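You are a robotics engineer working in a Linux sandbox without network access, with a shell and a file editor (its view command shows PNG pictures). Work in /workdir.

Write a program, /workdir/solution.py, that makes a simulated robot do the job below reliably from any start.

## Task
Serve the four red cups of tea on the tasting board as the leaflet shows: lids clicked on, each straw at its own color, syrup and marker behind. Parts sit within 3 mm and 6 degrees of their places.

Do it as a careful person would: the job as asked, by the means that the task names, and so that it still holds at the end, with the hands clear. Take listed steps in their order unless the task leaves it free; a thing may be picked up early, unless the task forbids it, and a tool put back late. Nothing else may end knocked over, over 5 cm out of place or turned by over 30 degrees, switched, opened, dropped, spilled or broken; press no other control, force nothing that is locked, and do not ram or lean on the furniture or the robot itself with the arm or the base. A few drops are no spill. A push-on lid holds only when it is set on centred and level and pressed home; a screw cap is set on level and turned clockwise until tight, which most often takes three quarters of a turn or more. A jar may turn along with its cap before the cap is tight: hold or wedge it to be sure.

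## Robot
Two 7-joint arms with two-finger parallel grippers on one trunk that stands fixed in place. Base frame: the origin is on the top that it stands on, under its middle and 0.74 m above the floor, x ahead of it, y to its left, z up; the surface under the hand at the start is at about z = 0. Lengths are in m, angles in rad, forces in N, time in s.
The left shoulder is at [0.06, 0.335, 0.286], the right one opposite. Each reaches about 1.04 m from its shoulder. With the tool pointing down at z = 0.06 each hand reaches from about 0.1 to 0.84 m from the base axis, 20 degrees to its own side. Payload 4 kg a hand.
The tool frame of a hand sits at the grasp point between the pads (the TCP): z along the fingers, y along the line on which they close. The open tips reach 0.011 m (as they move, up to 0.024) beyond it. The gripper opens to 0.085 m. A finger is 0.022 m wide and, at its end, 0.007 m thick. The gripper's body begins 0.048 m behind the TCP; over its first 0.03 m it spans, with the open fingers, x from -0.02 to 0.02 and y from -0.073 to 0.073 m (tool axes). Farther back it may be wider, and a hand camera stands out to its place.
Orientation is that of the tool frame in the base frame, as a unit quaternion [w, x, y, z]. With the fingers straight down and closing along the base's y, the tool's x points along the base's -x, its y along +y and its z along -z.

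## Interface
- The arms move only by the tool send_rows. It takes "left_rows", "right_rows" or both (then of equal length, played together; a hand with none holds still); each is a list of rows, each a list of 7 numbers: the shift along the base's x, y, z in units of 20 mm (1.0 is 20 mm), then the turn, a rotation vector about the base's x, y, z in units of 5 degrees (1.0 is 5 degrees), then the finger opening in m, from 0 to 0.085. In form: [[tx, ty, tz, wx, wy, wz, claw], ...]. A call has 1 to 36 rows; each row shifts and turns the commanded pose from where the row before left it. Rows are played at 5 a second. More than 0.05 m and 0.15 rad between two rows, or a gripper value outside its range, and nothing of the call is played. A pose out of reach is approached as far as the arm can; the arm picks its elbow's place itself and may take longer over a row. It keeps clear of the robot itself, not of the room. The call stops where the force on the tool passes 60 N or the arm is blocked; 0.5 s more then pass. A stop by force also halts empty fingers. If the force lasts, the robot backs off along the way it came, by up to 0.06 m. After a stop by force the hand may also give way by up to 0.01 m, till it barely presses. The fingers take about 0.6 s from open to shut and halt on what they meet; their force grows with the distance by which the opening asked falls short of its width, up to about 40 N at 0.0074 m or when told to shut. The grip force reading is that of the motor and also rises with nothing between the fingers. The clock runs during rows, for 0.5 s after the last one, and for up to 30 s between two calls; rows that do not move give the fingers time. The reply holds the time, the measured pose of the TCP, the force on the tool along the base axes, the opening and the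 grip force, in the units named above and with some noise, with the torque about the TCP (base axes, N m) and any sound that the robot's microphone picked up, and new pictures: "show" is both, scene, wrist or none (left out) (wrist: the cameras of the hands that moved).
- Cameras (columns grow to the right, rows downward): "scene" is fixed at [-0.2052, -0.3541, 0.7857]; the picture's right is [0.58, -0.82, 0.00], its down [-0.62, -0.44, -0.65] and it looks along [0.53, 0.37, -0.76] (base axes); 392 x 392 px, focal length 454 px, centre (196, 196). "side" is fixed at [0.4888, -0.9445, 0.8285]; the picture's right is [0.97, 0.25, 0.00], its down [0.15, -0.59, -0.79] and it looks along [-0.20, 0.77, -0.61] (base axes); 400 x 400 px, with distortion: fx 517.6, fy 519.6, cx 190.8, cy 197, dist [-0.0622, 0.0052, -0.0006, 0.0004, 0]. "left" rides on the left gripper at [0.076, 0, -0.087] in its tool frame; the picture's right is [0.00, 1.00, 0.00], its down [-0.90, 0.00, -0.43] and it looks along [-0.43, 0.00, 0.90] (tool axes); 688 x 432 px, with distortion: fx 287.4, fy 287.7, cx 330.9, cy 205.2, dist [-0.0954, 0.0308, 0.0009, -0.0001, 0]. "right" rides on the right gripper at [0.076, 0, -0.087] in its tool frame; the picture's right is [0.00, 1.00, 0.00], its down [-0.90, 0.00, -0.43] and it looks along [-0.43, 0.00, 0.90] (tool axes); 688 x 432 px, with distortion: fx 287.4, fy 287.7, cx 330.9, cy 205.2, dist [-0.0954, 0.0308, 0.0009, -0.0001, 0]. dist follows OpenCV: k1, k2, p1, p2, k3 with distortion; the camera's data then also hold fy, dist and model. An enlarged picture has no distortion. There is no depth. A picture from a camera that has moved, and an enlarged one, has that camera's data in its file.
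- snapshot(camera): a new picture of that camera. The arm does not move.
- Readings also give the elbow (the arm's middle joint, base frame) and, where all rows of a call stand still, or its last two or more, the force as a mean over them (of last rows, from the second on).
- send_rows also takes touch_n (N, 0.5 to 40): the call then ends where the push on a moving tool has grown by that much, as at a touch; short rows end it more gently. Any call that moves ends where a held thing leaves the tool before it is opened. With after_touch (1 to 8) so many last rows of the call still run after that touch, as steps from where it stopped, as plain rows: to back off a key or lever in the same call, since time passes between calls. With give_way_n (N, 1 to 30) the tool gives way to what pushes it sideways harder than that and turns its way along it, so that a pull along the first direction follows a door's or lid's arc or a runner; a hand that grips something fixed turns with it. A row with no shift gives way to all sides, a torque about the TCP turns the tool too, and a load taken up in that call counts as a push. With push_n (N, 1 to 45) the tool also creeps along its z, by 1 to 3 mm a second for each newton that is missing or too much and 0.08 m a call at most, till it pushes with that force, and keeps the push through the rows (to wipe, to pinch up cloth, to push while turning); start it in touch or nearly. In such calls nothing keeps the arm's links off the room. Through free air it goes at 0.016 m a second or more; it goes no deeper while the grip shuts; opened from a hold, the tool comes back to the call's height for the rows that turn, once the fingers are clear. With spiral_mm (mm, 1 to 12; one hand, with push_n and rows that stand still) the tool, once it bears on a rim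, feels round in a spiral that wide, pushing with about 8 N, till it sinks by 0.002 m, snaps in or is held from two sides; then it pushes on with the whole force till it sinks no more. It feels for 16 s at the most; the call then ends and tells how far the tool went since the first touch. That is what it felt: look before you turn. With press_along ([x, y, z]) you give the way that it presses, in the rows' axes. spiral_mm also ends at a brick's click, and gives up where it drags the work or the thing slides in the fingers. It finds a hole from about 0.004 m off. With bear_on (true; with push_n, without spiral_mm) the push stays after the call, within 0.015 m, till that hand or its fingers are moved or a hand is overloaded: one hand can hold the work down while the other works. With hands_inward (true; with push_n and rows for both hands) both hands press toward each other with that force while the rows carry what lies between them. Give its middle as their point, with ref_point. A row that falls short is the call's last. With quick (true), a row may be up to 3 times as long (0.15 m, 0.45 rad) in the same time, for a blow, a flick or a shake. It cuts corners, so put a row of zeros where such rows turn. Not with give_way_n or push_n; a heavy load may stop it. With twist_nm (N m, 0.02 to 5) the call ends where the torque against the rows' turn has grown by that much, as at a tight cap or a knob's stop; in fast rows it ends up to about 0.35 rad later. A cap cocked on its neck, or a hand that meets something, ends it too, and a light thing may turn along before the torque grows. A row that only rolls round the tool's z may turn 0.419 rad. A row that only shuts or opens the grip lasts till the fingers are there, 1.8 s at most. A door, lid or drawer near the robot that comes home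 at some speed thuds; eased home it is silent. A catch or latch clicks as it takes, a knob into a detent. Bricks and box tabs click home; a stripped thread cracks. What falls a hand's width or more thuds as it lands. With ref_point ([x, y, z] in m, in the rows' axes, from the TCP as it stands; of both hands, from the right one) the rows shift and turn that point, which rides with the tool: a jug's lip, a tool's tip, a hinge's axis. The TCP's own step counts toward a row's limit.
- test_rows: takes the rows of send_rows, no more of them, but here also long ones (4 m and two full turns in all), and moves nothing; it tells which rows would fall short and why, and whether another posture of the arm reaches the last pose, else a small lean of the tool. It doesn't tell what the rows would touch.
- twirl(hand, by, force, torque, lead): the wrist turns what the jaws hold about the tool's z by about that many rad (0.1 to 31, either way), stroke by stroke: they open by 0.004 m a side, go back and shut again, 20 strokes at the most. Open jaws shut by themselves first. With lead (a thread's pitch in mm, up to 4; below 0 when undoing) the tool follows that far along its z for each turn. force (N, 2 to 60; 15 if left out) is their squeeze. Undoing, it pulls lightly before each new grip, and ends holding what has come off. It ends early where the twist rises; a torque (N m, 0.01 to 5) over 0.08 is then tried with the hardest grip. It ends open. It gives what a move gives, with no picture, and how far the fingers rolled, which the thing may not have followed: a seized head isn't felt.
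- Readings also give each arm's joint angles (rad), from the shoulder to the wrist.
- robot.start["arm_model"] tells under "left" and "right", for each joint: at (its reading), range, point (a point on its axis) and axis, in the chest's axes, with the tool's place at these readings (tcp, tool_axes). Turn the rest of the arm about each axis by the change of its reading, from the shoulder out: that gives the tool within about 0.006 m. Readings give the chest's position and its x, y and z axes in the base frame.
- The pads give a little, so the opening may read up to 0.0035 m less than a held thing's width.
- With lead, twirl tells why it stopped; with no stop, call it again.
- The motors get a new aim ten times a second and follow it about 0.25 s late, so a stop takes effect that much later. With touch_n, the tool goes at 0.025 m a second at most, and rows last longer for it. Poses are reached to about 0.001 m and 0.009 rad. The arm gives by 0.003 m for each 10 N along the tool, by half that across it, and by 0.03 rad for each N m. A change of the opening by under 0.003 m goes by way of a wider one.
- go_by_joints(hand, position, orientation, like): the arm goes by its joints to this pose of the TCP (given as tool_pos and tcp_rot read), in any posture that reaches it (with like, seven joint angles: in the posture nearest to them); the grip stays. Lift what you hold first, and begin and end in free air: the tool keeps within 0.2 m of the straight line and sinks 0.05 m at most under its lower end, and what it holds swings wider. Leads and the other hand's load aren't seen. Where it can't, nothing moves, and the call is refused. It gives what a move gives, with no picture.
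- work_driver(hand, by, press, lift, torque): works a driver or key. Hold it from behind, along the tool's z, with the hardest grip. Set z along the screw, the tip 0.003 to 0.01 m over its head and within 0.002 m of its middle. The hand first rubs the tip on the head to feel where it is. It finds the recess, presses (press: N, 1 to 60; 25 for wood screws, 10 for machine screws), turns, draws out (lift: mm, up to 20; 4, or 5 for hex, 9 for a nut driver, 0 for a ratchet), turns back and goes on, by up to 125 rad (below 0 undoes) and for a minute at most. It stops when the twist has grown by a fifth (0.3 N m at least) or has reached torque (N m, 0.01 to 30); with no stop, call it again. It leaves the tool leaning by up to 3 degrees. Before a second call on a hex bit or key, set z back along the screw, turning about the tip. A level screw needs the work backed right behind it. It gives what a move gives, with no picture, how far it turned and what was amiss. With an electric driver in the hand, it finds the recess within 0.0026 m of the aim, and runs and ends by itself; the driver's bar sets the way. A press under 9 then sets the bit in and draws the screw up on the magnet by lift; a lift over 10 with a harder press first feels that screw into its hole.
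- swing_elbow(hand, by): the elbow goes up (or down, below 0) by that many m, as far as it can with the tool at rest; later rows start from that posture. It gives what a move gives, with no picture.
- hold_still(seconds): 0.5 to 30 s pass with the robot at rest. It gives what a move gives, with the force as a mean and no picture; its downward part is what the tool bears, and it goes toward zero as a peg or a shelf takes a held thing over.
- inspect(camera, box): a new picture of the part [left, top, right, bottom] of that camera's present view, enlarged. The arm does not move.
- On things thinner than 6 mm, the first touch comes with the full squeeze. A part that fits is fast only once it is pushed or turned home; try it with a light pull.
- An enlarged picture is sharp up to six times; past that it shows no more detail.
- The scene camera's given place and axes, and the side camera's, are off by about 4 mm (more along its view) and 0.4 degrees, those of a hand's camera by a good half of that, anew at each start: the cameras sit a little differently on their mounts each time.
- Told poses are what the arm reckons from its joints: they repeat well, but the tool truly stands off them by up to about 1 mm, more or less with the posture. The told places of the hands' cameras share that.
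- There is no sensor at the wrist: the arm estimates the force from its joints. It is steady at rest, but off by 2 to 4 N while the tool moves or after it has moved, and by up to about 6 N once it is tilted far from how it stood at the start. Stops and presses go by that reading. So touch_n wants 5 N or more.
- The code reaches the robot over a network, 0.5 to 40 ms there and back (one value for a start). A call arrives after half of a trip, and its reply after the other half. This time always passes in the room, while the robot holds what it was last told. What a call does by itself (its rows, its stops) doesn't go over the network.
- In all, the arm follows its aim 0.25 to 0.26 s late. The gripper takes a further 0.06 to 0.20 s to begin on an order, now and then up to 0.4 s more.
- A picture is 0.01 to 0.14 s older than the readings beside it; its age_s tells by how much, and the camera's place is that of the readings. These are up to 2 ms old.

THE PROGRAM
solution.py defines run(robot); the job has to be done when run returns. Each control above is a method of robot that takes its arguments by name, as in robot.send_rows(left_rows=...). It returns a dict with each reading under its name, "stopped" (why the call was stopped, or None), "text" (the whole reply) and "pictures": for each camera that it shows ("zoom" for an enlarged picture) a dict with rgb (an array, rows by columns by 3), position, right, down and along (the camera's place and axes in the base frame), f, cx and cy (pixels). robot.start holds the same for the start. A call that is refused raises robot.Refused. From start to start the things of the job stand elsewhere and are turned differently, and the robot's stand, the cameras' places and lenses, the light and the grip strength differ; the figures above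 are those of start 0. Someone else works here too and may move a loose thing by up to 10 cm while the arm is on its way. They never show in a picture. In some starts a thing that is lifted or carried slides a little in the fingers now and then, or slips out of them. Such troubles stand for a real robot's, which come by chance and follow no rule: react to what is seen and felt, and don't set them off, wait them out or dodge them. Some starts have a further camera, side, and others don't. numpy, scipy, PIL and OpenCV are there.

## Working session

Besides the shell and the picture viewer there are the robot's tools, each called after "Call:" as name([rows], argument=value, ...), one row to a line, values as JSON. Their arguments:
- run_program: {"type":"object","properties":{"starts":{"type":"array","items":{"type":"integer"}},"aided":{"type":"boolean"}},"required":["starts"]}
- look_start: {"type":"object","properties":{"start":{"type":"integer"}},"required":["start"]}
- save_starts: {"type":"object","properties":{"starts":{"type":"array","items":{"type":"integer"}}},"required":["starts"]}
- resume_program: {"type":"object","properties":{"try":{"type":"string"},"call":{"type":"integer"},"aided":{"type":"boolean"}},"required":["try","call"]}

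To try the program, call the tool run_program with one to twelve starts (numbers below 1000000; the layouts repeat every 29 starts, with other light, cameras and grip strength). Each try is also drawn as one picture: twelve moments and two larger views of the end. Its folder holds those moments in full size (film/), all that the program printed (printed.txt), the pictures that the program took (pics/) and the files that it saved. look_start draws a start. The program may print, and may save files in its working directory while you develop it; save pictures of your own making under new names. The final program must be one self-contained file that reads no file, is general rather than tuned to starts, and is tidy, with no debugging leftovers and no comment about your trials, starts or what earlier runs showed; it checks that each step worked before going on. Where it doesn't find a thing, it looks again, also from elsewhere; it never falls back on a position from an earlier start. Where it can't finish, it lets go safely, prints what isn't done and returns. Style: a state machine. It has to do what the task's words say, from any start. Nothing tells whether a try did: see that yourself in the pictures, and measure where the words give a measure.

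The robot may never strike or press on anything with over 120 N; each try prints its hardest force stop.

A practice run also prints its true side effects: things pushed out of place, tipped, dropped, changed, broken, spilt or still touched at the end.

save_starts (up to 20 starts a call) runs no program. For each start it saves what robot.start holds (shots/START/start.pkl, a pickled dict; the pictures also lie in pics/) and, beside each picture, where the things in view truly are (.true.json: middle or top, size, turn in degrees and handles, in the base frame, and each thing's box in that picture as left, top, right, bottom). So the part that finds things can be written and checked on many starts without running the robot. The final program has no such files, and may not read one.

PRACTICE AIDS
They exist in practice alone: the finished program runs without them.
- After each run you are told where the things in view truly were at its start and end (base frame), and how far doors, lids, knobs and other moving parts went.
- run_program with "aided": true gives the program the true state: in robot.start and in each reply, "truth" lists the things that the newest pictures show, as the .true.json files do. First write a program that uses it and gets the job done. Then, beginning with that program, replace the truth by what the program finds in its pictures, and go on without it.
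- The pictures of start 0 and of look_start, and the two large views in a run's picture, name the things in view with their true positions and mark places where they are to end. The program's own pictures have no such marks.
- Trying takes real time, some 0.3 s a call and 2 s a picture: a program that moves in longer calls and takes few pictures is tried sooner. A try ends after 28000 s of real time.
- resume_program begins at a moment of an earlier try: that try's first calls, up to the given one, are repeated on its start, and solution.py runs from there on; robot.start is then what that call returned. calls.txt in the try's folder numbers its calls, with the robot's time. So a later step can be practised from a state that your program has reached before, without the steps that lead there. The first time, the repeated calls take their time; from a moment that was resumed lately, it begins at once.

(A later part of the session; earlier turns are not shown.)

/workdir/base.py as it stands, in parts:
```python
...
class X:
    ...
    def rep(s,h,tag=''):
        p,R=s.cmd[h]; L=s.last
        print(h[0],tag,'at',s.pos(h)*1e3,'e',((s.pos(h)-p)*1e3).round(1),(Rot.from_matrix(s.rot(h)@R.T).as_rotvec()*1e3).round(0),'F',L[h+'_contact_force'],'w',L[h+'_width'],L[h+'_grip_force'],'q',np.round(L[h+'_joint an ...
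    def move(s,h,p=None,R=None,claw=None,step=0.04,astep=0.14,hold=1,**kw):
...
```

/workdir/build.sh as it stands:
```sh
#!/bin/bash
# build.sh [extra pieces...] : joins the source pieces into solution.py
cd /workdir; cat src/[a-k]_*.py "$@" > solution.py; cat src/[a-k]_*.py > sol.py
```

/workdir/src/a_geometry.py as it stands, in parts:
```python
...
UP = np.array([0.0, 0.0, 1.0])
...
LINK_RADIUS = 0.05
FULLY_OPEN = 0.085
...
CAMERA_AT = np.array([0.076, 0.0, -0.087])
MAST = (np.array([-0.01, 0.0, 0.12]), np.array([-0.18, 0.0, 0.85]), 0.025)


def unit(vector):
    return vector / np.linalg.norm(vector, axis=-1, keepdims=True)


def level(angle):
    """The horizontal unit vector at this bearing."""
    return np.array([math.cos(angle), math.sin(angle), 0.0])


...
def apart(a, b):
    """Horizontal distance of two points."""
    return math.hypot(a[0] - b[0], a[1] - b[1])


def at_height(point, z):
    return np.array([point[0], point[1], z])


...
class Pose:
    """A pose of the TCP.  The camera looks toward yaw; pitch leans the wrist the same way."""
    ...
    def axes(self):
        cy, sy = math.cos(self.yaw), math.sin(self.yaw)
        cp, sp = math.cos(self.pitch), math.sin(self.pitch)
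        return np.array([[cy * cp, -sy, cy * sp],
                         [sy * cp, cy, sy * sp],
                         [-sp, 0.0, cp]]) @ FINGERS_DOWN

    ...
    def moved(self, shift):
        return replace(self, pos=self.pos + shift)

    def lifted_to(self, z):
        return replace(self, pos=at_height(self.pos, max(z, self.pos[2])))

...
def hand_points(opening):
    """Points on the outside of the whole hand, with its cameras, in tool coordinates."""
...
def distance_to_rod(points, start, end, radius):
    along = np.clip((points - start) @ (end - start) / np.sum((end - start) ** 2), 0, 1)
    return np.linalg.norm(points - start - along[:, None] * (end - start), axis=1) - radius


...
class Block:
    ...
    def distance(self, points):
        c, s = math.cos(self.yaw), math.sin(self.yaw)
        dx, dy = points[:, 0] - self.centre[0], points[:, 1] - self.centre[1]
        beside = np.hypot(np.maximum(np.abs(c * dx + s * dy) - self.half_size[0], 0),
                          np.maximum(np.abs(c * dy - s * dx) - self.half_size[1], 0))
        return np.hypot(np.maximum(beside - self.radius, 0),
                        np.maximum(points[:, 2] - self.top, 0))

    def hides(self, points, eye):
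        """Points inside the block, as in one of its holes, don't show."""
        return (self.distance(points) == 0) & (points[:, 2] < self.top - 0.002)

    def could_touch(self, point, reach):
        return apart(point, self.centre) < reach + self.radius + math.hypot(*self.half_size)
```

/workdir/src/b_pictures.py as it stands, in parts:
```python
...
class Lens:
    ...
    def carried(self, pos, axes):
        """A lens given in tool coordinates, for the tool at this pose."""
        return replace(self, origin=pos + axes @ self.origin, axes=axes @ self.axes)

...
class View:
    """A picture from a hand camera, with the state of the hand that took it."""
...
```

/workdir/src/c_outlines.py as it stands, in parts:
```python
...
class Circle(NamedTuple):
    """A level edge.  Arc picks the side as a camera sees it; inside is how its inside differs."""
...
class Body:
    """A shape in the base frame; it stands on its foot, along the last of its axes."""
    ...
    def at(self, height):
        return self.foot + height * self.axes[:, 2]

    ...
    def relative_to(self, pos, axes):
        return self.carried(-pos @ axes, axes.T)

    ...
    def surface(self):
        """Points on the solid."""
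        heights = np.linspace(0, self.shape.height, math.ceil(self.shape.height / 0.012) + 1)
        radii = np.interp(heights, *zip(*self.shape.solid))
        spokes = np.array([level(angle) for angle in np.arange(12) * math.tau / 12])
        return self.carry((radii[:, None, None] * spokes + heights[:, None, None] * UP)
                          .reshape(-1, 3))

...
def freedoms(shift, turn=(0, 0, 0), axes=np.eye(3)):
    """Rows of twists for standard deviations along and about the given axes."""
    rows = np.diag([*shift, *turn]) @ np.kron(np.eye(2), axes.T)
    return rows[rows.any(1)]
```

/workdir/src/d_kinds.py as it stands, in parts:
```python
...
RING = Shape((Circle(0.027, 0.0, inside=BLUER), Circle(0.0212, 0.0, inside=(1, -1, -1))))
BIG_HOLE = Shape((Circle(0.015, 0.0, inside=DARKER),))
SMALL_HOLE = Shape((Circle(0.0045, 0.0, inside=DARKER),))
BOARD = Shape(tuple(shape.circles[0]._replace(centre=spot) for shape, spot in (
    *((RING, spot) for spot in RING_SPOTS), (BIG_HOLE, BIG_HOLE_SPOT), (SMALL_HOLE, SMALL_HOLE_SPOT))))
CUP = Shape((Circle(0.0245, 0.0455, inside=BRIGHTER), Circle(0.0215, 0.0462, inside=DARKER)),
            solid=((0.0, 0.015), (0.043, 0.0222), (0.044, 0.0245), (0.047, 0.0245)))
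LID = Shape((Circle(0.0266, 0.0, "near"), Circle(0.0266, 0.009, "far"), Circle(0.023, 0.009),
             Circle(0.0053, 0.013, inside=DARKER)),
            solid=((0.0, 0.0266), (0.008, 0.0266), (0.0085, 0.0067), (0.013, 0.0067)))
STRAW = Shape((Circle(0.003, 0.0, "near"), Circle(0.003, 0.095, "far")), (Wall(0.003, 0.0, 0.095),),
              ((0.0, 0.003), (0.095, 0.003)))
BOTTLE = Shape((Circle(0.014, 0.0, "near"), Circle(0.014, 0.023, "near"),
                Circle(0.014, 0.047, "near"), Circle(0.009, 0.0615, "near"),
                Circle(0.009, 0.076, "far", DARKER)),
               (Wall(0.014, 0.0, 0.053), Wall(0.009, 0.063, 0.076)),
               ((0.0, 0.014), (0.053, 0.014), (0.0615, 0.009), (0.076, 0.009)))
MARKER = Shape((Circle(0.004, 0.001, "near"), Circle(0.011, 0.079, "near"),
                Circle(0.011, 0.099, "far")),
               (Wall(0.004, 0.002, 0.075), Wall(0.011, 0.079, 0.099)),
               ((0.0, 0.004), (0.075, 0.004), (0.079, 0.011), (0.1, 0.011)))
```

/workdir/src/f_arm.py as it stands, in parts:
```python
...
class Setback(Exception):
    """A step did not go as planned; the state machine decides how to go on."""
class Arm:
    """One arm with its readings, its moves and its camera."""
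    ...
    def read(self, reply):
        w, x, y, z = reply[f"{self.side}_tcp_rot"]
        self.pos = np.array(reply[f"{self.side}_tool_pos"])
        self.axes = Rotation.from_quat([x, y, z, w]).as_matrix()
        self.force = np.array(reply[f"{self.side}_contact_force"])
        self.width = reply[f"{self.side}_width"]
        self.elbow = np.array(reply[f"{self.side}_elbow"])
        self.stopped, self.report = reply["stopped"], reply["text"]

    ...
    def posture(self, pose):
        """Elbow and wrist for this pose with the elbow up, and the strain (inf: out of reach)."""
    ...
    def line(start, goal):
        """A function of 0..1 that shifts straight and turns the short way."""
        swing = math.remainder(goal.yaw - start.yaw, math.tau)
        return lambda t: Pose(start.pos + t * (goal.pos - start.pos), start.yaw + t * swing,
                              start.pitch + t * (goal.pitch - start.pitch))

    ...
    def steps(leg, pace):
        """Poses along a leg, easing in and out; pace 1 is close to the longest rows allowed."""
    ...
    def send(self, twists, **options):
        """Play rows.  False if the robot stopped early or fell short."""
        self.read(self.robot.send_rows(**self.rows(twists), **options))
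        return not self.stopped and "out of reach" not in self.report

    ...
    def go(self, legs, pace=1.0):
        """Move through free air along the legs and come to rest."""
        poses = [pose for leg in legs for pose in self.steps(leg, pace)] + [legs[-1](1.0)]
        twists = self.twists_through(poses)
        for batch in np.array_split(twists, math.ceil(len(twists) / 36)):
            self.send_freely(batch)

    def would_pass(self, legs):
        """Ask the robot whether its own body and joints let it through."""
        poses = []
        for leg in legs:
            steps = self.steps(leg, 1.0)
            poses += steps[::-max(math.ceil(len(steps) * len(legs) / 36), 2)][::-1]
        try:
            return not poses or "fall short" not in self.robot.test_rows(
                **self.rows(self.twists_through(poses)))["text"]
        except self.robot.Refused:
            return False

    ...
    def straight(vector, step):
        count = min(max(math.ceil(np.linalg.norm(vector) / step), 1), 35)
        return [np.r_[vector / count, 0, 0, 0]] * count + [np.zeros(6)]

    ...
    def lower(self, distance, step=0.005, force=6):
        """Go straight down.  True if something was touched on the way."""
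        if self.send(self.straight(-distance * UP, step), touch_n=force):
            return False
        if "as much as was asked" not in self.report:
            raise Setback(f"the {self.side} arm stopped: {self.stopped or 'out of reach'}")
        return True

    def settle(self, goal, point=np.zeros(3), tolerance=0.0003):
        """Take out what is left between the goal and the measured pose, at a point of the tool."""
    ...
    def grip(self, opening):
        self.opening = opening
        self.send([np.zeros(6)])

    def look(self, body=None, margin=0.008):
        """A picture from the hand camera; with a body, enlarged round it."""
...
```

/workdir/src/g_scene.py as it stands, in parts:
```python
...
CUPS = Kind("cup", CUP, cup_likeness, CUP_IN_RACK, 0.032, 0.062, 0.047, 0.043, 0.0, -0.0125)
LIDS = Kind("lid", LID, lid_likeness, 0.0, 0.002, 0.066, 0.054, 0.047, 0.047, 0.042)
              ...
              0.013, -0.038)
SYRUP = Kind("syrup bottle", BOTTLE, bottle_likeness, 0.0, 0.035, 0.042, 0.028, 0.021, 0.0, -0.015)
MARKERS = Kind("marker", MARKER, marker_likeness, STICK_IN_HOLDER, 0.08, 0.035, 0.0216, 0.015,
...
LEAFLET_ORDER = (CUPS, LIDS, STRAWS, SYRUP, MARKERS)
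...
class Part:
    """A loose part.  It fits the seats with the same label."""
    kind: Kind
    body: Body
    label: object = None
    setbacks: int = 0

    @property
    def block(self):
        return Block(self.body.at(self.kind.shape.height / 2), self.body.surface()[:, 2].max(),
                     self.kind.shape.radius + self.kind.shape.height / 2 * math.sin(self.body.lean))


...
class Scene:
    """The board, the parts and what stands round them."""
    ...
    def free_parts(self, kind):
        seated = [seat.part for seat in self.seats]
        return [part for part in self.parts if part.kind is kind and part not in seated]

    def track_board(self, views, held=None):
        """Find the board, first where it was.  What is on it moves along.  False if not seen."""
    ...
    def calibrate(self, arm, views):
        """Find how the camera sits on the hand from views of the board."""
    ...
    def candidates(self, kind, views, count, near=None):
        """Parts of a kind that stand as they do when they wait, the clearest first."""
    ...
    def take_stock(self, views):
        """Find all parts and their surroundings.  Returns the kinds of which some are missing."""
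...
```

View /workdir/a.png

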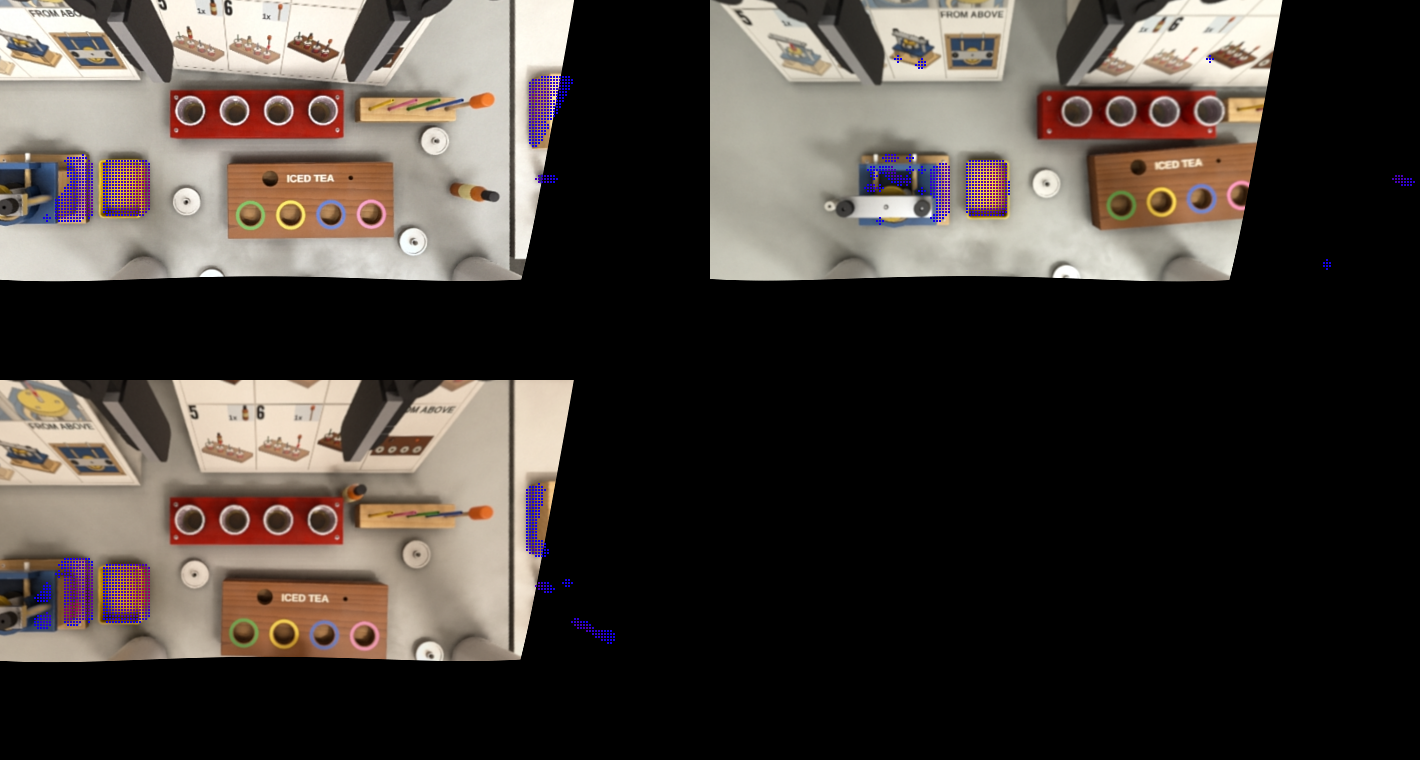

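```bash
cd /workdir && python3 - <<'EOF'
s=open('src/d_kinds.py').read()
s=s.replace('Circle(0.0266, 0.009, "far"), Circle(0.023, 0.009)','Circle(0.0266, 0.009), Circle(0.023, 0.009)')
open('src/d_kinds.py','w').write(s)
s=open('src/g_scene.py').read()
s=s.replace("0.0, 0.035, 0.042, 0.028, 0.021","0.0, 0.04, 0.042, 0.028, 0.021")
open('src/g_scene.py','w').write(s)
EOF
cat > src/h_planner.py <<'EOF'
# ---------------------------------------------------------------------------------------------
# Choosing hands, poses and routes
# ---------------------------------------------------------------------------------------------

PITCHES = (0.0, 0.15, 0.3, 0.42, 0.52)
YAWS = np.arange(24) * math.tau / 24
LOOK_AHEAD = 0.055


def pose_holding(hold, foot, yaw):
    """The pose in which a held part stands upright with its foot at this point."""
    pose = Pose(np.zeros(3), yaw, math.atan2(hold.axes[0, 2], -hold.axes[2, 2]))
    return pose.moved(foot - pose.carry(hold.foot))


def clearance(points, obstacles):
    middle = points.mean(0)
    reach = np.linalg.norm(points - middle, axis=1).max() + 0.03
    return min([0.03] + [obstacle.distance(points).min() for obstacle in obstacles
                         if obstacle.could_touch(middle, reach)])


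def crowding(gap):
    """The cost of passing something by this gap."""
    return math.inf if gap < 0.0015 else (max(0.02 - gap, 0) / 0.008) ** 2


class Plan(NamedTuple):
    cost: float
    arm: Arm
    part: Part
    seat: Seat
    hold: Body
    yaw: float


class Planner:
    """Keeps the hands off the things on the table, the mast and each other."""

    def __init__(self, scene, arms):
        self.scene, self.arms = scene, arms

    def other(self, arm):
        return self.arms[1 - self.arms.index(arm)]

    def robot_gap(self, arm, pose, hand, other_pose):
        """The gap of a hand and its forearm to the mast, both arms' stands and the other arm."""
        other = self.other(arm)
        elbow, wrist, _ = arm.posture(pose)
        other_elbow, other_wrist, _ = other.posture(other_pose)
        links = np.concatenate([np.linspace(elbow, wrist, 7), np.linspace(wrist, hand.mean(0), 4)])
        rods = [MAST, *POST, (other.shoulder, other_elbow, 0.07), (other_elbow, other_wrist, 0.07),
                (other_wrist, other_pose.pos, 0.1),
                *((at_height(a.shoulder, 0.0), a.shoulder, 0.053) for a in self.arms)]
        return min(min(distance_to_rod(hand, *rod).min(),
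                       distance_to_rod(links, *rod).min() - LINK_RADIUS) for rod in rods)

    def site_cost(self, arm, hold, foot, yaw, opening, obstacles, ahead):
        """The cost of having a part in hand at this place, and of looking at it from above."""
        pose = pose_holding(hold, foot, yaw)
        above = pose.moved(0.09 * UP + ahead * level(yaw))
        cost = arm.posture(pose)[2] + 0.5 * arm.posture(above)[2]
        if cost < math.inf:
            hand = pose.carry(hand_points(opening))
            cost += crowding(clearance(hand, obstacles))
        if cost < math.inf:
            cost += max(crowding(self.robot_gap(arm, p, p.carry(hand_points(opening)[::3]),
                                                self.other(arm).rest) - 0.003) for p in (pose, above))
        return cost

    def pick_yaws(self, arm, part, hold):
        """Costs and yaws for taking a part, the best first."""
        obstacles, ranked = self.scene.obstacles(part), []
        others = [p.body for p in self.scene.parts
                  if p is not part and apart(p.body.foot, part.body.foot) < 0.1]
        axis = np.linspace(part.body.at(0.03), part.body.at(part.kind.shape.height), 6)
        for yaw in YAWS:
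            cost = self.site_cost(arm, hold, part.body.foot, yaw, part.kind.opening, obstacles, 0.0)
            eye = pose_holding(hold, part.body.foot, yaw).carry(CAMERA_AT)
            ranked.append((cost + sum(2 * body.hides(axis, eye).mean() for body in others), yaw))
        return sorted(ranked)

    def place_yaws(self, arm, seat, hold, part):
        """Costs and yaws for seating a held part, the best first."""
        stack = [part, *(s.part for s in (seat.below, seat.below and seat.below.below) if s)]
        obstacles = self.scene.obstacles(*stack)
        foot = self.scene.target(seat).foot + seat.kind.home * UP
        return sorted((self.site_cost(arm, hold, foot, yaw, seat.kind.opening, obstacles, LOOK_AHEAD),
                       yaw) for yaw in YAWS)

    def next_plan(self, seats, parts, active):
        """The cheapest move out of the cheapest way to fill the seats."""
        options = {}
        for arm, pitch in itertools.product(self.arms, PITCHES):
            hold = seats[0].kind.hold(pitch)
            picks = [self.pick_yaws(arm, part, hold)[0] for part in parts]
            places = [self.place_yaws(arm, seat, hold, parts[0])[0] for seat in seats]
            for (part, pick), (seat, place) in itertools.product(zip(parts, picks), zip(seats, places)):
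                if part.label == seat.label:
                    cost = (pick[0] + place[0] + 2.5 * pitch + 0.4 * (arm is not active)
                            + apart(part.body.foot, self.scene.target(seat).foot))
                    if (part, seat) not in options or cost < options[part, seat].cost:
                        options[part, seat] = Plan(cost, arm, part, seat, hold, pick[1])
        ways = [[options[pair] for pair in zip(some_parts, some_seats) if pair in options]
                for some_parts in itertools.permutations(parts, min(len(parts), len(seats)))
                for some_seats in itertools.combinations(seats, len(some_parts))]
        way = min(ways, key=lambda plans: sum(min(plan.cost, 100) - 200 for plan in plans))
        plan = min(way, key=lambda plan: plan.cost + 3 * plan.part.setbacks, default=None)
        return plan if plan and plan.cost < math.inf else None

    def raised_clear(self, pose, points, obstacles, gap):
        """The pose, raised till these points of the tool have the gap to everything."""
        while clearance(pose.carry(points), obstacles) < gap and pose.pos[2] < 0.4:
            pose = pose.moved(0.005 * UP)
        return pose

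    def route(self, arm, goal, points, obstacles):
        """Legs that go up, across and down, no higher than the points of the tool need."""
        start, other_pose = arm.pose, self.other(arm).pose
        for z in np.arange(min(start.pos[2], goal.pos[2]), 0.47, 0.025):
            ends = start.lifted_to(min(z + 0.1, max(z, goal.pos[2]))), goal.lifted_to(z)
            sweep = arm.sweep(*ends)
            poses = arm.steps(sweep, 0.8)[1:-1]
            if all(arm.posture(pose)[2] < math.inf
                   and clearance(pose.carry(points), obstacles) > 0.017
                   and self.robot_gap(arm, pose, pose.carry(points[::3]), other_pose) > 0.003
                   for pose in poses):
                legs = [arm.line(start, ends[0]), sweep, arm.line(ends[1], goal)]
                if arm.would_pass(legs):
                    return legs
        return None

    def vantages(self, arm, point, height, yaw):
        """Poses from which the camera sees the point from about this height and yaw, best first."""
        ranked = []
        offsets = [np.zeros(3)] + [distance * level(angle) for distance in (0.06, 0.13, 0.21, 0.3)
                                   for angle in YAWS[::3]]
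        for swing, pitch in itertools.product((0, 0.3, -0.3, 0.6, -0.6, 1.0, -1.0), (0.0, 0.15, 0.3)):
            turn = Pose(np.zeros(3), yaw + swing, pitch)
            sight = turn.axes @ (-0.3, 0.0, 0.954)
            for offset in offsets:
                eye = at_height(point + offset, height)
                pose = turn.moved(eye - turn.carry(CAMERA_AT))
                cost = (abs(swing) + 0.5 * pitch + 3 * np.linalg.norm(offset)
                        + 8 * np.sum((unit(point - eye) - sight) ** 2))
                ranked.append((cost + 3 * arm.posture(pose)[2], pose))
        other_pose, hand = self.other(arm).pose, hand_points(FULLY_OPEN)[::3]
        return (pose for cost, pose in sorted(ranked, key=lambda pair: pair[0])
                if cost < math.inf and self.robot_gap(arm, pose, pose.carry(hand), other_pose) > 0.03)


EOF
python3 - <<'EOF'
a=open('/workdir/src/a_geometry.py').read()
a=a.replace("0.85]), 0.025)\n","""0.85]), 0.025)
POST = ((np.zeros(3), np.array([0.0, 0.0, 0.07]), 0.053),
        (np.array([-0.08, 0.0, 0.11]), np.array([0.062, 0.0, 0.11]), 0.033))
""")
open('/workdir/src/a_geometry.py','w').write(a)
EOF
cat > src/k_job.py <<'EOF'
# ---------------------------------------------------------------------------------------------
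# The state machine
# ---------------------------------------------------------------------------------------------

class State(enum.Enum):
    SURVEY = enum.auto()
    CHOOSE = enum.auto()
    APPROACH = enum.auto()
    SEARCH = enum.auto()
    GRASP = enum.auto()
    CARRY = enum.auto()
    AIM = enum.auto()
    INSERT = enum.auto()
    RELEASE = enum.auto()
    RECOVER = enum.auto()
    REVIEW = enum.auto()
    FINISH = enum.auto()
    DONE = enum.auto()


class Job:
    """Each state is a method of the same name that returns the next state."""

    def __init__(self, robot):
        self.robot = robot
        self.arms = [Arm(robot, "right"), Arm(robot, "left")]
        self.arm = None
        self.scene = Scene()
        self.planner = Planner(self.scene, self.arms)
        self.plan = self.hold = self.place_yaw = None
        self.setbacks = self.misses = 0

    def run(self):
        state = State.SURVEY
        while state is not State.DONE:
            try:
                state = getattr(self, state.name.lower())()
            except (Setback, self.robot.Refused) as setback:
                print(f"{state.name.lower()}: {setback}")
                self.setbacks += 1
                if state is State.FINISH:
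                    return
                state = State.RECOVER if self.setbacks < 30 else State.FINISH

    # ----- moving and looking -----

    @property
    def held(self):
        """The held part in the base frame."""
        return self.hold and self.hold.carried(self.arm.pos, self.arm.axes)

    def tool_points(self):
        points = hand_points(self.arm.opening if self.hold is None else self.plan.part.kind.width)
        return points if self.hold is None else np.concatenate([points, self.hold.surface()])

    def obstacles(self):
        return self.scene.obstacles(*([self.plan.part] if self.hold else []))

    def travel(self, goals):
        """Go to the first of the goals that a route leads to, and return it."""
        for goal in itertools.islice(goals, 6):
            legs = self.planner.route(self.arm, goal, self.tool_points(), self.obstacles())
            if legs:
                self.arm.go(legs, 0.6 if self.hold else 1.0)
                return goal
        raise Setback(f"the {self.arm.side} arm has no way there")

    def rest(self, arm):
        self.arm = arm
        if np.linalg.norm(arm.pos - arm.rest.pos) > 0.02:
            self.travel([arm.rest])

    def use(self, arm):
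        """Work with this arm from now on; the other one waits at its side."""
        self.rest(self.planner.other(arm))
        self.arm = arm

    def view_from(self, point, height, yaw):
        if not self.hold:
            self.arm.opening = FULLY_OPEN
        self.travel(self.planner.vantages(self.arm, point, height, yaw))
        return self.arm.look()

    def arm_for(self, point):
        return min(self.arms, key=lambda arm: abs(apart(point, arm.shoulder) - 0.4)
                   + 0.12 * (arm is not self.arm))

    def find_board(self):
        """Look for the board from above till it shows; returns the views."""
        views = []
        spots = [np.array([0.28, y, 0.0]) for y in (-0.15, 0.1, -0.4)]
        for spot in ([self.scene.board.foot] if self.scene.board else []) + spots:
            views.append(self.view_from(spot, 0.45, 0.0))
            if self.scene.track_board(views[-1:], self.held):
                return views
        raise Setback("the board is nowhere to be seen")

    # ----- states -----

    def survey(self):
        """Calibrate both cameras on the board and find every part."""
        views = []
        for arm in self.arms:
            self.use(arm)
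            if self.scene.board is None:
                views += self.find_board()
            rings, side = self.scene.board.foot, np.array([0.0, arm.sign, 0.0])
            views.append(self.view_from(rings + 0.2 * side + (0.08, 0, 0), 0.44, 0.0))
            close = [self.view_from(rings + shift * side + (ahead, 0, 0), 0.31, arm.sign * yaw)
                     for ahead, shift, yaw in ((0.06, 0.05, 0.0), (0.0, 0.02, 1.57), (-0.03, 0.07, 3.0))]
            if not (self.scene.calibrate(arm, close) and self.scene.track_board(close)):
                self.scene.board = None
                raise Setback("the views of the board don't agree")
            views += close
        more = [(rings + (ahead, aside, 0), yaw) for yaw in (0.0, 1.57)
                for ahead, aside in ((0.17, -0.2), (-0.05, -0.3), (-0.05, 0.25), (0.17, 0.1))]
        while missing := self.scene.take_stock(views):
            if not more:
                print("not found:", ", ".join(kind.name for kind in missing))
                break
            spot, yaw = more.pop(0)
            self.use(self.arm_for(spot))
            views.append(self.view_from(spot, 0.33, self.arm.sign * yaw))
        return State.CHOOSE

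    def choose(self):
        """Take up the first step of the leaflet that is not done."""
        for kind in LEAFLET_ORDER:
            seats = [seat for seat in self.scene.seats if seat.kind is kind and not seat.part
                     and (not seat.below or seat.below.part)]
            parts = [part for part in self.scene.free_parts(kind) if part.setbacks < 8]
            self.plan = seats and parts and self.planner.next_plan(seats, parts, self.arm)
            if self.plan:
                self.use(self.plan.arm)
                return State.APPROACH
        return State.REVIEW

    def grasp_pose(self):
        return pose_holding(self.plan.hold, self.plan.part.body.foot, self.plan.yaw)

    def see_part(self, views, leeway):
        """Refit the planned part.  False if it isn't there."""
        part = self.plan.part
        seen = self.scene.sight(part.kind, part.body, views, leeway, [part])
        if seen.support > 0.35:
            part.body = seen.body
        return seen.support > 0.35

    def approach(self):
        """Hover over the part and look at it."""
        part, arm = self.plan.part, self.arm
        arm.opening = part.kind.opening
        hovers = {}
        for cost, yaw in self.planner.pick_yaws(arm, part, self.plan.hold)[:6]:
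            pose = pose_holding(self.plan.hold, part.body.foot, yaw)
            if cost < math.inf:
                pose = pose.moved((part.kind.shape.height - part.kind.tips + 0.025) * UP)
                hovers[self.planner.raised_clear(pose, self.tool_points(), self.obstacles(), 0.02)] = yaw
        self.plan = self.plan._replace(yaw=hovers[self.travel(hovers)])
        self.views = [arm.look(part.body, 0.016)]
        return State.GRASP if self.see_part(self.views, 0.004) else State.SEARCH

    def search(self):
        """Look for a part that isn't where it was, from more and more sides."""
        part, views = self.plan.part, []
        others = [p for p in self.scene.parts if p is not part and p.kind is part.kind]
        self.rise()
        for turn in (0.0, 1.5, 3.0):
            views.append(self.view_from(part.body.foot, 0.3, self.plan.yaw + self.arm.sign * turn))
            self.scene.track_board(views[-1:])
            found = [new for new in self.scene.candidates(part.kind, views, 4, part.body.foot)
                     if (new.label == part.label or part.kind is CUPS)
                     and all(apart(new.body.foot, p.body.foot) > 0.02 for p in others)]
            if found:
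                part.body = min(found, key=lambda new: apart(new.body.foot, part.body.foot)).body
                part.setbacks += 1
                return State.CHOOSE
        part.setbacks += 4
        raise Setback(f"a {part.kind.name} is lost")

    def grasp(self):
        """Go down round the part, look once more, grip it and lift it."""
        part, kind, arm = self.plan.part, self.plan.part.kind, self.arm
        goal = self.grasp_pose()
        arm.settle(goal.lifted_to(arm.pos[2]), tolerance=0.0008)
        if arm.lower(arm.pos[2] - goal.pos[2] - 0.001):
            raise Setback(f"the fingers met something on their way round the {kind.name}")
        self.views.append(arm.look(part.body))
        if not (self.see_part(self.views[-1:], 0.001) and self.see_part(self.views, 0.001)):
            return State.SEARCH
        arm.settle(self.grasp_pose(), tolerance=0.0006)
        arm.grip(kind.squeeze)
        if abs(arm.width - kind.width) > 0.003:
            raise Setback(f"the fingers closed to {arm.width} m on the {kind.name}")
        hold = part.body.relative_to(arm.pos, arm.axes)
        self.hold = replace(hold, foot=hold.foot - (0, hold.at(kind.tips)[1], 0))
        self.misses = 0
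        arm.shift(0.035 * UP, 0.008)
        return State.CARRY

    def check_grip(self):
        kind = self.plan.part.kind
        if self.arm.width < (kind.width + kind.squeeze) / 2:
            raise Setback(f"the {kind.name} has left the fingers")

    def carry(self):
        """Bring the part to where the camera sees both it and its place."""
        seat, stands = self.plan.seat, {}
        foot = self.scene.target(seat).foot + (seat.kind.entry + 0.025) * UP
        for cost, yaw in self.planner.place_yaws(self.arm, seat, self.hold, self.plan.part)[:6]:
            if cost < math.inf:
                pose = pose_holding(self.hold, foot, yaw)
                for _ in range(4):
                    pose = self.planner.raised_clear(pose, self.tool_points(), self.obstacles(), 0.02)
                    pose = pose.moved(LOOK_AHEAD / 4 * level(yaw))
                stands[self.planner.raised_clear(pose, self.tool_points(), self.obstacles(), 0.02)] = yaw
        self.place_yaw = stands[self.travel(stands)]
        self.check_grip()
        return State.AIM

    def see_held(self):
        """Measure how the part sits in the fingers."""
        arm, held = self.arm, self.held
        view = arm.look(held, 0.012)
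        pivot = held.at(self.plan.part.kind.tips + 0.008)
        kept, slid = (fit(held, [view], freedoms(shift, turn, arm.axes), pivot) for shift, turn in (
            ((0.0004, 0.0004, 0.0004), (0.004, 0.004, 0)), ((0.002, 0.0004, 0.004), (0.004, 0.08, 0))))
        seen = slid if slid.support > kept.support + 0.04 else kept
        if seen.support < 0.3:
            raise Setback(f"the {self.plan.part.kind.name} can't be made out in the fingers")
        self.hold = seen.body.relative_to(arm.pos, arm.axes)

    def aim(self):
        """Measure the part in the fingers and its place, with one camera from one pose."""
        seat, scene, arm = self.plan.seat, self.scene, self.arm
        expected, pitch = scene.target(seat).foot, arm.pose.pitch
        if not scene.track_board([arm.look()], self.held):
            self.find_board()
            return State.CARRY
        self.see_held()
        if (apart(scene.target(seat).foot, expected) > 0.008
                or abs(pose_holding(self.hold, expected, 0.0).pitch - pitch) > 0.1):
            return State.CARRY
        target = scene.target(seat)
        stack = [seat.below.part] if seat.below else []
        seen = fit(target, [arm.look(target)], freedoms((0.002, 0.002, 0.0007)),
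                   blockers=[*scene.blockers(self.plan.part, *stack), self.held])
        if seen.support < 0.35:
            raise Setback(f"the place for {seat.name} can't be made out")
        self.goal = seen.body.foot
        return State.INSERT

    def insert(self):
        """Line the part up, lower it till it touches, and press a lid home."""
        seat, kind, arm = self.plan.seat, self.plan.seat.kind, self.arm
        over = pose_holding(self.hold, self.goal + (kind.entry + 0.006) * UP, self.place_yaw)
        arm.go([arm.line(arm.pose, over.lifted_to(arm.pos[2]))], 0.5)
        if arm.lower(arm.pos[2] - over.pos[2]):
            raise Setback(f"{seat.name} met something on its way down")
        arm.settle(over, self.hold.foot)
        arm.lower(self.held.foot[2] - self.goal[2] - kind.home + 0.005, 0.003)
        self.check_grip()
        short = self.held.foot[2] - self.goal[2] - kind.home
        if short > 0.003 + (kind.entry - kind.home) / 4:
            raise Setback(f"{seat.name} stopped {short:.4f} m short")
        if kind is LIDS and not self.press_home():
            raise Setback(f"{seat.name} did not click")
        return State.RELEASE

    def press_home(self):
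        """Press a little harder each time till the lid is heard to click."""
        clicked = False
        for _ in range(12):
            clicked = clicked or "snap" in self.arm.report
            if self.arm.force[2] > (16 if clicked else 28):
                break
            self.arm.send(self.arm.straight(-0.0012 * UP, 0.0012))
        return clicked or "snap" in self.arm.report

    def rise(self):
        """Go straight up till the hand, and what it holds, is clear of everything."""
        pose = self.arm.pose
        clear = self.planner.raised_clear(pose, self.tool_points(), self.obstacles(), 0.02)
        self.arm.shift(max(clear.pos[2] - pose.pos[2], 0.02) * UP)

    def release(self):
        """Let go, draw back and see how the part sits."""
        seat, part, arm = self.plan.seat, self.plan.part, self.arm
        part.body = Body(part.kind.shape, self.goal + part.kind.home * UP)
        arm.shift(max(arm.force[2] - 3, 0) / 3300 * UP)
        arm.grip(part.kind.opening)
        self.hold, seat.part = None, part
        self.rise()
        seen = fit(part.body, [arm.look(part.body)], freedoms((0.0015, 0.0015, 0.001), (0.03, 0.03, 0)),
                   blockers=self.scene.blockers(part))
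        if seen.support > 0.35:
            part.body = seen.body
        return State.CHOOSE

    def recover(self):
        """Get clear after a setback, then try again with or without the part in hand."""
        if not self.scene.seats:
            return State.SURVEY
        if not self.plan:
            return State.CHOOSE
        part, kind = self.plan.part, self.plan.part.kind
        if self.hold and self.arm.width > (kind.width + kind.squeeze) / 2:
            self.misses += 1
            self.rise()
            return State.CARRY if self.misses < 4 else State.FINISH
        if self.hold:
            part.body = Body(kind.shape, at_height(self.held.foot, kind.rest))
        self.hold = None
        self.arm.grip(kind.opening)
        return State.SEARCH

    def review(self):
        return State.FINISH

    def finish(self):
        """Take the hands away and say what is not done."""
        for seat in self.scene.seats:
            if not seat.part:
                print(f"not done: {seat.name}")
        self.rise()
        self.rest(self.arm)
        return State.DONE


def run(robot):
    Job(robot).run()
EOF
cat > src/z_debug.py <<'EOF'


# ---- debug ----
import pickle, time, traceback
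_log = open('log.txt', 'w'); _G = {'truth': {}, 'n': 0, 'clock': 0, 'job': None, 'views': [], 'state': ''}
def L(*a): print(f"{_G['clock']:6.1f}", *a, file=_log, flush=True)
def _mm(v): return np.round(np.asarray(v, float) * 1000, 1).tolist()
_print = print
def print(*a): _print(*a); L('!!', *a)
class _Robot:
    def __init__(s, r): s.r = r; s.start = r.start; s.Refused = r.Refused; s.note(r.start)
    def note(s, rep):
        _G['clock'] = rep.get('clock', _G['clock'])
        if rep.get('truth'): _G['truth'] = rep['truth']
    def __getattr__(s, name):
        def call(**k):
            _G['n'] += 1
            rep = getattr(s.r, name)(**k); s.note(rep)
            if name == 'test_rows':
                if 'fall short' in rep['text']: L('   test:', rep['text'][:200].replace('\n', ' | '))
                return rep
            extra = [l for l in rep['text'].split('\n') if not l.startswith(('clock', 'left', 'right', 'chest'))]
            a = _G['job'].arm if _G['job'] else None
            if name == 'send_rows' and a is not None:
                sd = a.side; rows = k[sd + '_rows']
                L(f"   #{_G['n']} {sd[0]} {len(rows)}r", _mm(rep[sd + '_tool_pos']), 'F', rep[sd + '_contact_force'], 'w', rep[sd + '_width'], rep[sd + '_grip_force'], 'el', round(rep[sd + '_elbow'][2], 2), {x: k[x] for x in k if 'rows' not in x} or '', ' | '.join(extra)[:160])
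            return rep
        return call
def _near(body):
    name = {CUP: 'sample cup', LID: 'cup lid', STRAW: 'straw', BOTTLE: 'bottle', MARKER: 'marker', BOARD: 'board'}.get(body.shape)
    c = body.at(body.shape.height / 2)
    ts = [t for t in _G['truth'] or [] if name and name in t['name']]
    if not ts: return ''
    t = min(ts, key=lambda t: np.linalg.norm(t['centre'] - c))
    return f"true {_mm(t['centre'])} tilt {t['tilt']} err {_mm(c - t['centre'])}"
_names = {CUP: 'cup', LID: 'lid', STRAW: 'straw', BOTTLE: 'bottle', MARKER: 'marker', BOARD: 'board', RING: 'ring', BIG_HOLE: 'big', SMALL_HOLE: 'small'}
_fit = fit
def fit(body, views, freedom, pivot=None, blockers=()):
    r = _fit(body, views, freedom, pivot, blockers)
    if _G['state'] not in ('survey',):
        L('   fit', _names[body.shape], [v.n for v in views], round(float(r.support), 2), _mm(r.body.foot), 'd', _mm(r.body.foot - body.foot), 'lean', np.round(np.degrees(r.body.axes[:2, 2]), 1).tolist(), _near(r.body))
        _G['fits'].append((_G['state'], _names[body.shape], [v.n for v in views], r.body.foot, r.body.axes, r.support, body.foot, body.axes))
    return r
_G['fits'] = []
_vinit = View.__init__
def _vi(self, picture, arm):
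    _vinit(self, picture, arm); self.n = len(_G['views'])
    p = {k: v for k, v in picture.items() if k != 'rgb'}
    _G['views'].append(dict(pic=p, png=cv2.imencode('.png', picture['rgb'])[1], side=arm.side, pos=arm.pos, axes=arm.axes, width=arm.width, truth=_G['truth'], state=_G['state'], call=_G['n']))
View.__init__ = _vi
def _wrap(name):
    f = getattr(Job, name)
    def g(self):
        _G['state'] = name; p = self.plan
        L(name.upper(), *([p.seat.name, p.arm.side, 'cost', round(p.cost, 1), 'yaw', round(p.yaw, 2), 'pitch', round(pose_holding(p.hold, UP, 0).pitch, 2), _mm(p.part.body.foot)] if name == 'approach' else []))
        r = f(self)
        if name == 'survey':
            for a in self.arms: L('   fix', a.side, _mm(a.camera_fix), a.colour_gains.round(2))
            for q in self.scene.parts: L('   part', q.kind.name, q.label, _mm(q.body.foot))
        return r
    setattr(Job, name, g)
for _s in State:
    if _s is not State.DONE: _wrap(_s.name.lower())
def run(robot):
    robot = _Robot(robot); job = _G['job'] = Job(robot); t = time.process_time()
    try: job.run()
    except Exception: L(traceback.format_exc()); _print(traceback.format_exc()[-600:])
    _print('calls', _G['n'], 'views', len(_G['views']), 'clock', _G['clock'], 'cpu', round(time.process_time() - t), 'setbacks', job.setbacks)
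    pickle.dump(dict(views=_G['views'], fits=_G['fits'], fix={a.side: a.camera_fix for a in job.arms}, gains={a.side: a.colour_gains for a in job.arms}), open('dump.pkl', 'wb'))
EOF
./build.sh src/z_debug.py; python3 -c "import sol"; df -h /workdir | tail -1
```

```text
/dev/vda        252G  1.7G   80G   3% /
```

Call:
run_program(starts=[0], aided=true)

```text
start 0: the program crashed; ended at 0 s after 0 calls; force stops 0; side effects: none; picture: runs/011_start0/film.png
truly, at the start (base frame, m): tasting board middle [0.223, 0.005, 0.016], turned -89.0 degrees; sample cup middle [0.385, 0.218, 0.049], turned -90.0 degrees; reusable straw middle [0.395, -0.18, 0.055], turned -90.0 degrees; sample cup middle [0.385, 0.143, 0.049], turned -90.0 degrees; reusable straw middle [0.395, -0.108, 0.055], turned -90.0 degrees; sample cup middle [0.385, 0.068, 0.049], turned -90.0 degrees; reusable straw middle [0.395, -0.216, 0.055], turned -90.0 degrees; sample cup middle [0.385, -0.007, 0.049], turned -90.0 degrees; reusable straw middle [0.395, -0.144, 0.055], turned -90.0 degrees; syrup bottle middle [0.239, -0.292, 0.038], turned -80.0 degrees; order marker middle [0.395, -0.252, 0.057], turned -90.0 degrees; cup lid middle [0.138, -0.202, 0.007], turned -91.0 degrees; cup lid middle [0.057, 0.195, 0.007], turned -95.0 degrees; cup lid middle [0.336, -0.244, 0.007], turned -79.0 degrees; cup lid middle [0.217, 0.244, 0.007], turned -62.0 degrees; leaflet middle [0.558, 0.052, 0.133], turned -95.0 degrees
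truly, at the end (base frame, m): tasting board middle [0.223, 0.005, 0.016], turned -89.0 degrees; sample cup middle [0.385, 0.218, 0.049], turned -90.0 degrees; reusable straw middle [0.395, -0.18, 0.055], turned -90.0 degrees; sample cup middle [0.385, 0.143, 0.049], turned -90.0 degrees; reusable straw middle [0.395, -0.108, 0.055], turned -90.0 degrees; sample cup middle [0.385, 0.068, 0.049], turned -90.0 degrees; reusable straw middle [0.395, -0.216, 0.055], turned -90.0 degrees; sample cup middle [0.385, -0.007, 0.049], turned -90.0 degrees; reusable straw middle [0.395, -0.144, 0.055], turned -90.0 degrees; syrup bottle middle [0.239, -0.292, 0.038], turned -80.0 degrees; order marker middle [0.395, -0.252, 0.057], turned -90.0 degrees; cup lid middle [0.138, -0.202, 0.007], turned -91.0 degrees; cup lid middle [0.057, 0.195, 0.007], turned -95.0 degrees; cup lid middle [0.336, -0.244, 0.007], turned -79.0 degrees; cup lid middle [0.217, 0.244, 0.007], turned -62.0 degrees; leaflet middle [0.558, 0.052, 0.133], turned -95.0 degrees
Traceback (most recent call last):
  File "solution.py", line 1658, in run
    try: job.run()
         ~~~~~~~^^
  File "solution.py", line 1298, in run
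    state = getattr(self, state.name.lower())()
  File "solution.py", line 1647, in g
    L(name.upper(), *([p.seat.name, p.arm.side, 'cost', round(p.cost, 1), 'yaw', round(p.yaw, 2), 'pitch', round(pose_holding(p.hold, UP, 0).pitch, 2), _mm(p.part.body.foot)] if name == 'approach' else []))
    ~^^^^^^^^^^^^^^^^^^^^^^^^^^^^^^^^^^^^^^^^^^^^^^^^^^^^^^^^^^^^^^^^^^^^^^^^^^^^^^^^^^^^^^^^^^^^^^^^^^^^^^^^^^^^^^^^^^^^^^^^^^^^^^^^^^^^^^^^^^^^^^^^^^^^^^^^^^^^^^^^^^^^^^^^^^^^^^^^^^^^^^^^^^^^^^^^^^^^^^^^^
  File "solution.py", line 1598, in L
    def L(*a): print(f"{_G['clock']:6.1f}", *a, file=_log, flush=True)
               ~~~~~^^^^^^^^^^^^^^^^^^^^^^^^^^^^^^^^^^^^^^^^^^^^^^^^^^
TypeError: print() got an unexpected keyword argument 'file'

During handling of the above exception, another exception occurred:

Traceback (most recent call last):
  File "solution.py", line 1659, in run
    except Exception: L(traceback.format_exc()); _print(traceback.format_exc()[-600:])
                      ~^^^^^^^^^^^^^^^^^^^^^^^^
  File "solution.py", line 1598, in L
    def L(*a): print(f"{_G['clock']:6.1f}", *a, file=_log, flush=True)
               ~~~~~^^^^^^^^^^^^^^^^^^^^^^^^^^^^^^^^^^^^^^^^^^^^^^^^^^
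TypeError: print() got an unexpected keyword argument 'file'
```

```bash
cd /workdir && sed -i 's/^def L(\*a): print(/def L(*a): _print(/' src/z_debug.py && ./build.sh src/z_debug.py && wc -l src/*.py
```

```text
  160 src/a_geometry.py
  133 src/b_pictures.py
  233 src/c_outlines.py
   31 src/d_kinds.py
  109 src/e_search.py
  180 src/f_arm.py
  264 src/g_scene.py
  151 src/h_planner.py
  331 src/k_job.py
   33 src/x_gather.py
   69 src/z_debug.py
 1694 total
```

Call:
run_program(starts=[0], aided=true)

```text
start 0: the program ran to its end; ended at 2 s after 1 calls; force stops 0; side effects: none; picture: runs/012_start0/film.png
truly, at the start (base frame, m): tasting board middle [0.223, 0.005, 0.016], turned -89.0 degrees; sample cup middle [0.385, 0.218, 0.049], turned -90.0 degrees; reusable straw middle [0.395, -0.18, 0.055], turned -90.0 degrees; sample cup middle [0.385, 0.143, 0.049], turned -90.0 degrees; reusable straw middle [0.395, -0.108, 0.055], turned -90.0 degrees; sample cup middle [0.385, 0.068, 0.049], turned -90.0 degrees; reusable straw middle [0.395, -0.216, 0.055], turned -90.0 degrees; sample cup middle [0.385, -0.007, 0.049], turned -90.0 degrees; reusable straw middle [0.395, -0.144, 0.055], turned -90.0 degrees; syrup bottle middle [0.239, -0.292, 0.038], turned -80.0 degrees; order marker middle [0.395, -0.252, 0.057], turned -90.0 degrees; cup lid middle [0.138, -0.202, 0.007], turned -91.0 degrees; cup lid middle [0.057, 0.195, 0.007], turned -95.0 degrees; cup lid middle [0.336, -0.244, 0.007], turned -79.0 degrees; cup lid middle [0.217, 0.244, 0.007], turned -62.0 degrees; leaflet middle [0.558, 0.052, 0.133], turned -95.0 degrees
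truly, at the end (base frame, m): tasting board middle [0.223, 0.005, 0.016], turned -89.0 degrees; sample cup middle [0.385, 0.218, 0.049], turned -90.0 degrees; reusable straw middle [0.395, -0.18, 0.055], turned -90.0 degrees; sample cup middle [0.385, 0.143, 0.049], turned -90.0 degrees; reusable straw middle [0.395, -0.108, 0.055], turned -90.0 degrees; sample cup middle [0.385, 0.068, 0.049], turned -90.0 degrees; reusable straw middle [0.395, -0.216, 0.055], turned -90.0 degrees; sample cup middle [0.385, -0.007, 0.049], turned -90.0 degrees; reusable straw middle [0.395, -0.144, 0.055], turned -90.0 degrees; syrup bottle middle [0.239, -0.292, 0.038], turned -80.0 degrees; order marker middle [0.395, -0.252, 0.057], turned -90.0 degrees; cup lid middle [0.138, -0.202, 0.007], turned -91.0 degrees; cup lid middle [0.057, 0.195, 0.007], turned -95.0 degrees; cup lid middle [0.336, -0.244, 0.007], turned -79.0 degrees; cup lid middle [0.217, 0.244, 0.007], turned -62.0 degrees; leaflet middle [0.558, 0.052, 0.133], turned -95.0 degrees
survey: the left arm has no way there
survey: the left arm has no way there
survey: the left arm has no way there
survey: the left arm has no way there
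survey: the left arm has no way there
survey: the left arm has no way there
survey: the left arm has no way there
survey: the left arm has no way there
survey: the left arm has no way there
survey: the left arm has no way there
survey: the left arm has no way there
survey: the left arm has no way there
survey: the left arm has no way there
survey: the left arm has no way there
survey: the left arm has no way there
survey: the left arm has no way there
survey: the left arm has no way there
survey: the left arm has no way there
survey: the left arm has no way there
survey: the left arm has no way there
survey: the left arm has no way there
survey: the left arm has no way there
survey: the left arm has no way there
survey: the left arm has no way there
survey: the left arm has no way there
survey: the left arm has no way there
survey: the left arm has no way there
survey: the left arm has no way there
survey: the left arm has no way there
survey: the left arm has no way there
finish: the left arm has no way there
calls 1 views 0 clock 1.5 cpu 0 setbacks 31
```

```bash
cd /workdir && wc -l runs/012_start0/log.txt && head -90 runs/012_start0/log.txt | cut -c1-210 | tr -d ','
```

```text
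92 runs/012_start0/log.txt
   0.0 SURVEY
   0.0 !! survey: the left arm has no way there
   0.0 RECOVER
   0.0 SURVEY
   0.0 !! survey: the left arm has no way there
   0.0 RECOVER
   0.0 SURVEY
   0.0 !! survey: the left arm has no way there
   0.0 RECOVER
   0.0 SURVEY
   0.0 !! survey: the left arm has no way there
   0.0 RECOVER
   0.0 SURVEY
   0.0 !! survey: the left arm has no way there
   0.0 RECOVER
   0.0 SURVEY
   0.0 !! survey: the left arm has no way there
   0.0 RECOVER
   0.0 SURVEY
   0.0 !! survey: the left arm has no way there
   0.0 RECOVER
   0.0 SURVEY
   0.0 !! survey: the left arm has no way there
   0.0 RECOVER
   0.0 SURVEY
   0.0 !! survey: the left arm has no way there
   0.0 RECOVER
   0.0 SURVEY
   0.0 !! survey: the left arm has no way there
   0.0 RECOVER
   0.0 SURVEY
   0.0 !! survey: the left arm has no way there
   0.0 RECOVER
   0.0 SURVEY
   0.0 !! survey: the left arm has no way there
   0.0 RECOVER
   0.0 SURVEY
   0.0 !! survey: the left arm has no way there
   0.0 RECOVER
   0.0 SURVEY
   0.0 !! survey: the left arm has no way there
   0.0 RECOVER
   0.0 SURVEY
   0.0 !! survey: the left arm has no way there
   0.0 RECOVER
   0.0 SURVEY
   0.0 !! survey: the left arm has no way there
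   0.0 RECOVER
   0.0 SURVEY
   0.0 !! survey: the left arm has no way there
   0.0 RECOVER
   0.0 SURVEY
   0.0 !! survey: the left arm has no way there
   0.0 RECOVER
   0.0 SURVEY
   0.0 !! survey: the left arm has no way there
   0.0 RECOVER
   0.0 SURVEY
   0.0 !! survey: the left arm has no way there
   0.0 RECOVER
   0.0 SURVEY
   0.0 !! survey: the left arm has no way there
   0.0 RECOVER
   0.0 SURVEY
   0.0 !! survey: the left arm has no way there
   0.0 RECOVER
   0.0 SURVEY
   0.0 !! survey: the left arm has no way there
   0.0 RECOVER
   0.0 SURVEY
   0.0 !! survey: the left arm has no way there
   0.0 RECOVER
   0.0 SURVEY
   0.0 !! survey: the left arm has no way there
   0.0 RECOVER
   0.0 SURVEY
   0.0 !! survey: the left arm has no way there
   0.0 RECOVER
   0.0 SURVEY
   0.0 !! survey: the left arm has no way there
   0.0 RECOVER
   0.0 SURVEY
   0.0 !! survey: the left arm has no way there
   0.0 RECOVER
   0.0 SURVEY
   0.0 !! survey: the left arm has no way there
   0.0 RECOVER
   0.0 SURVEY
   0.0 !! survey: the left arm has no way there
   0.0 FINISH
```

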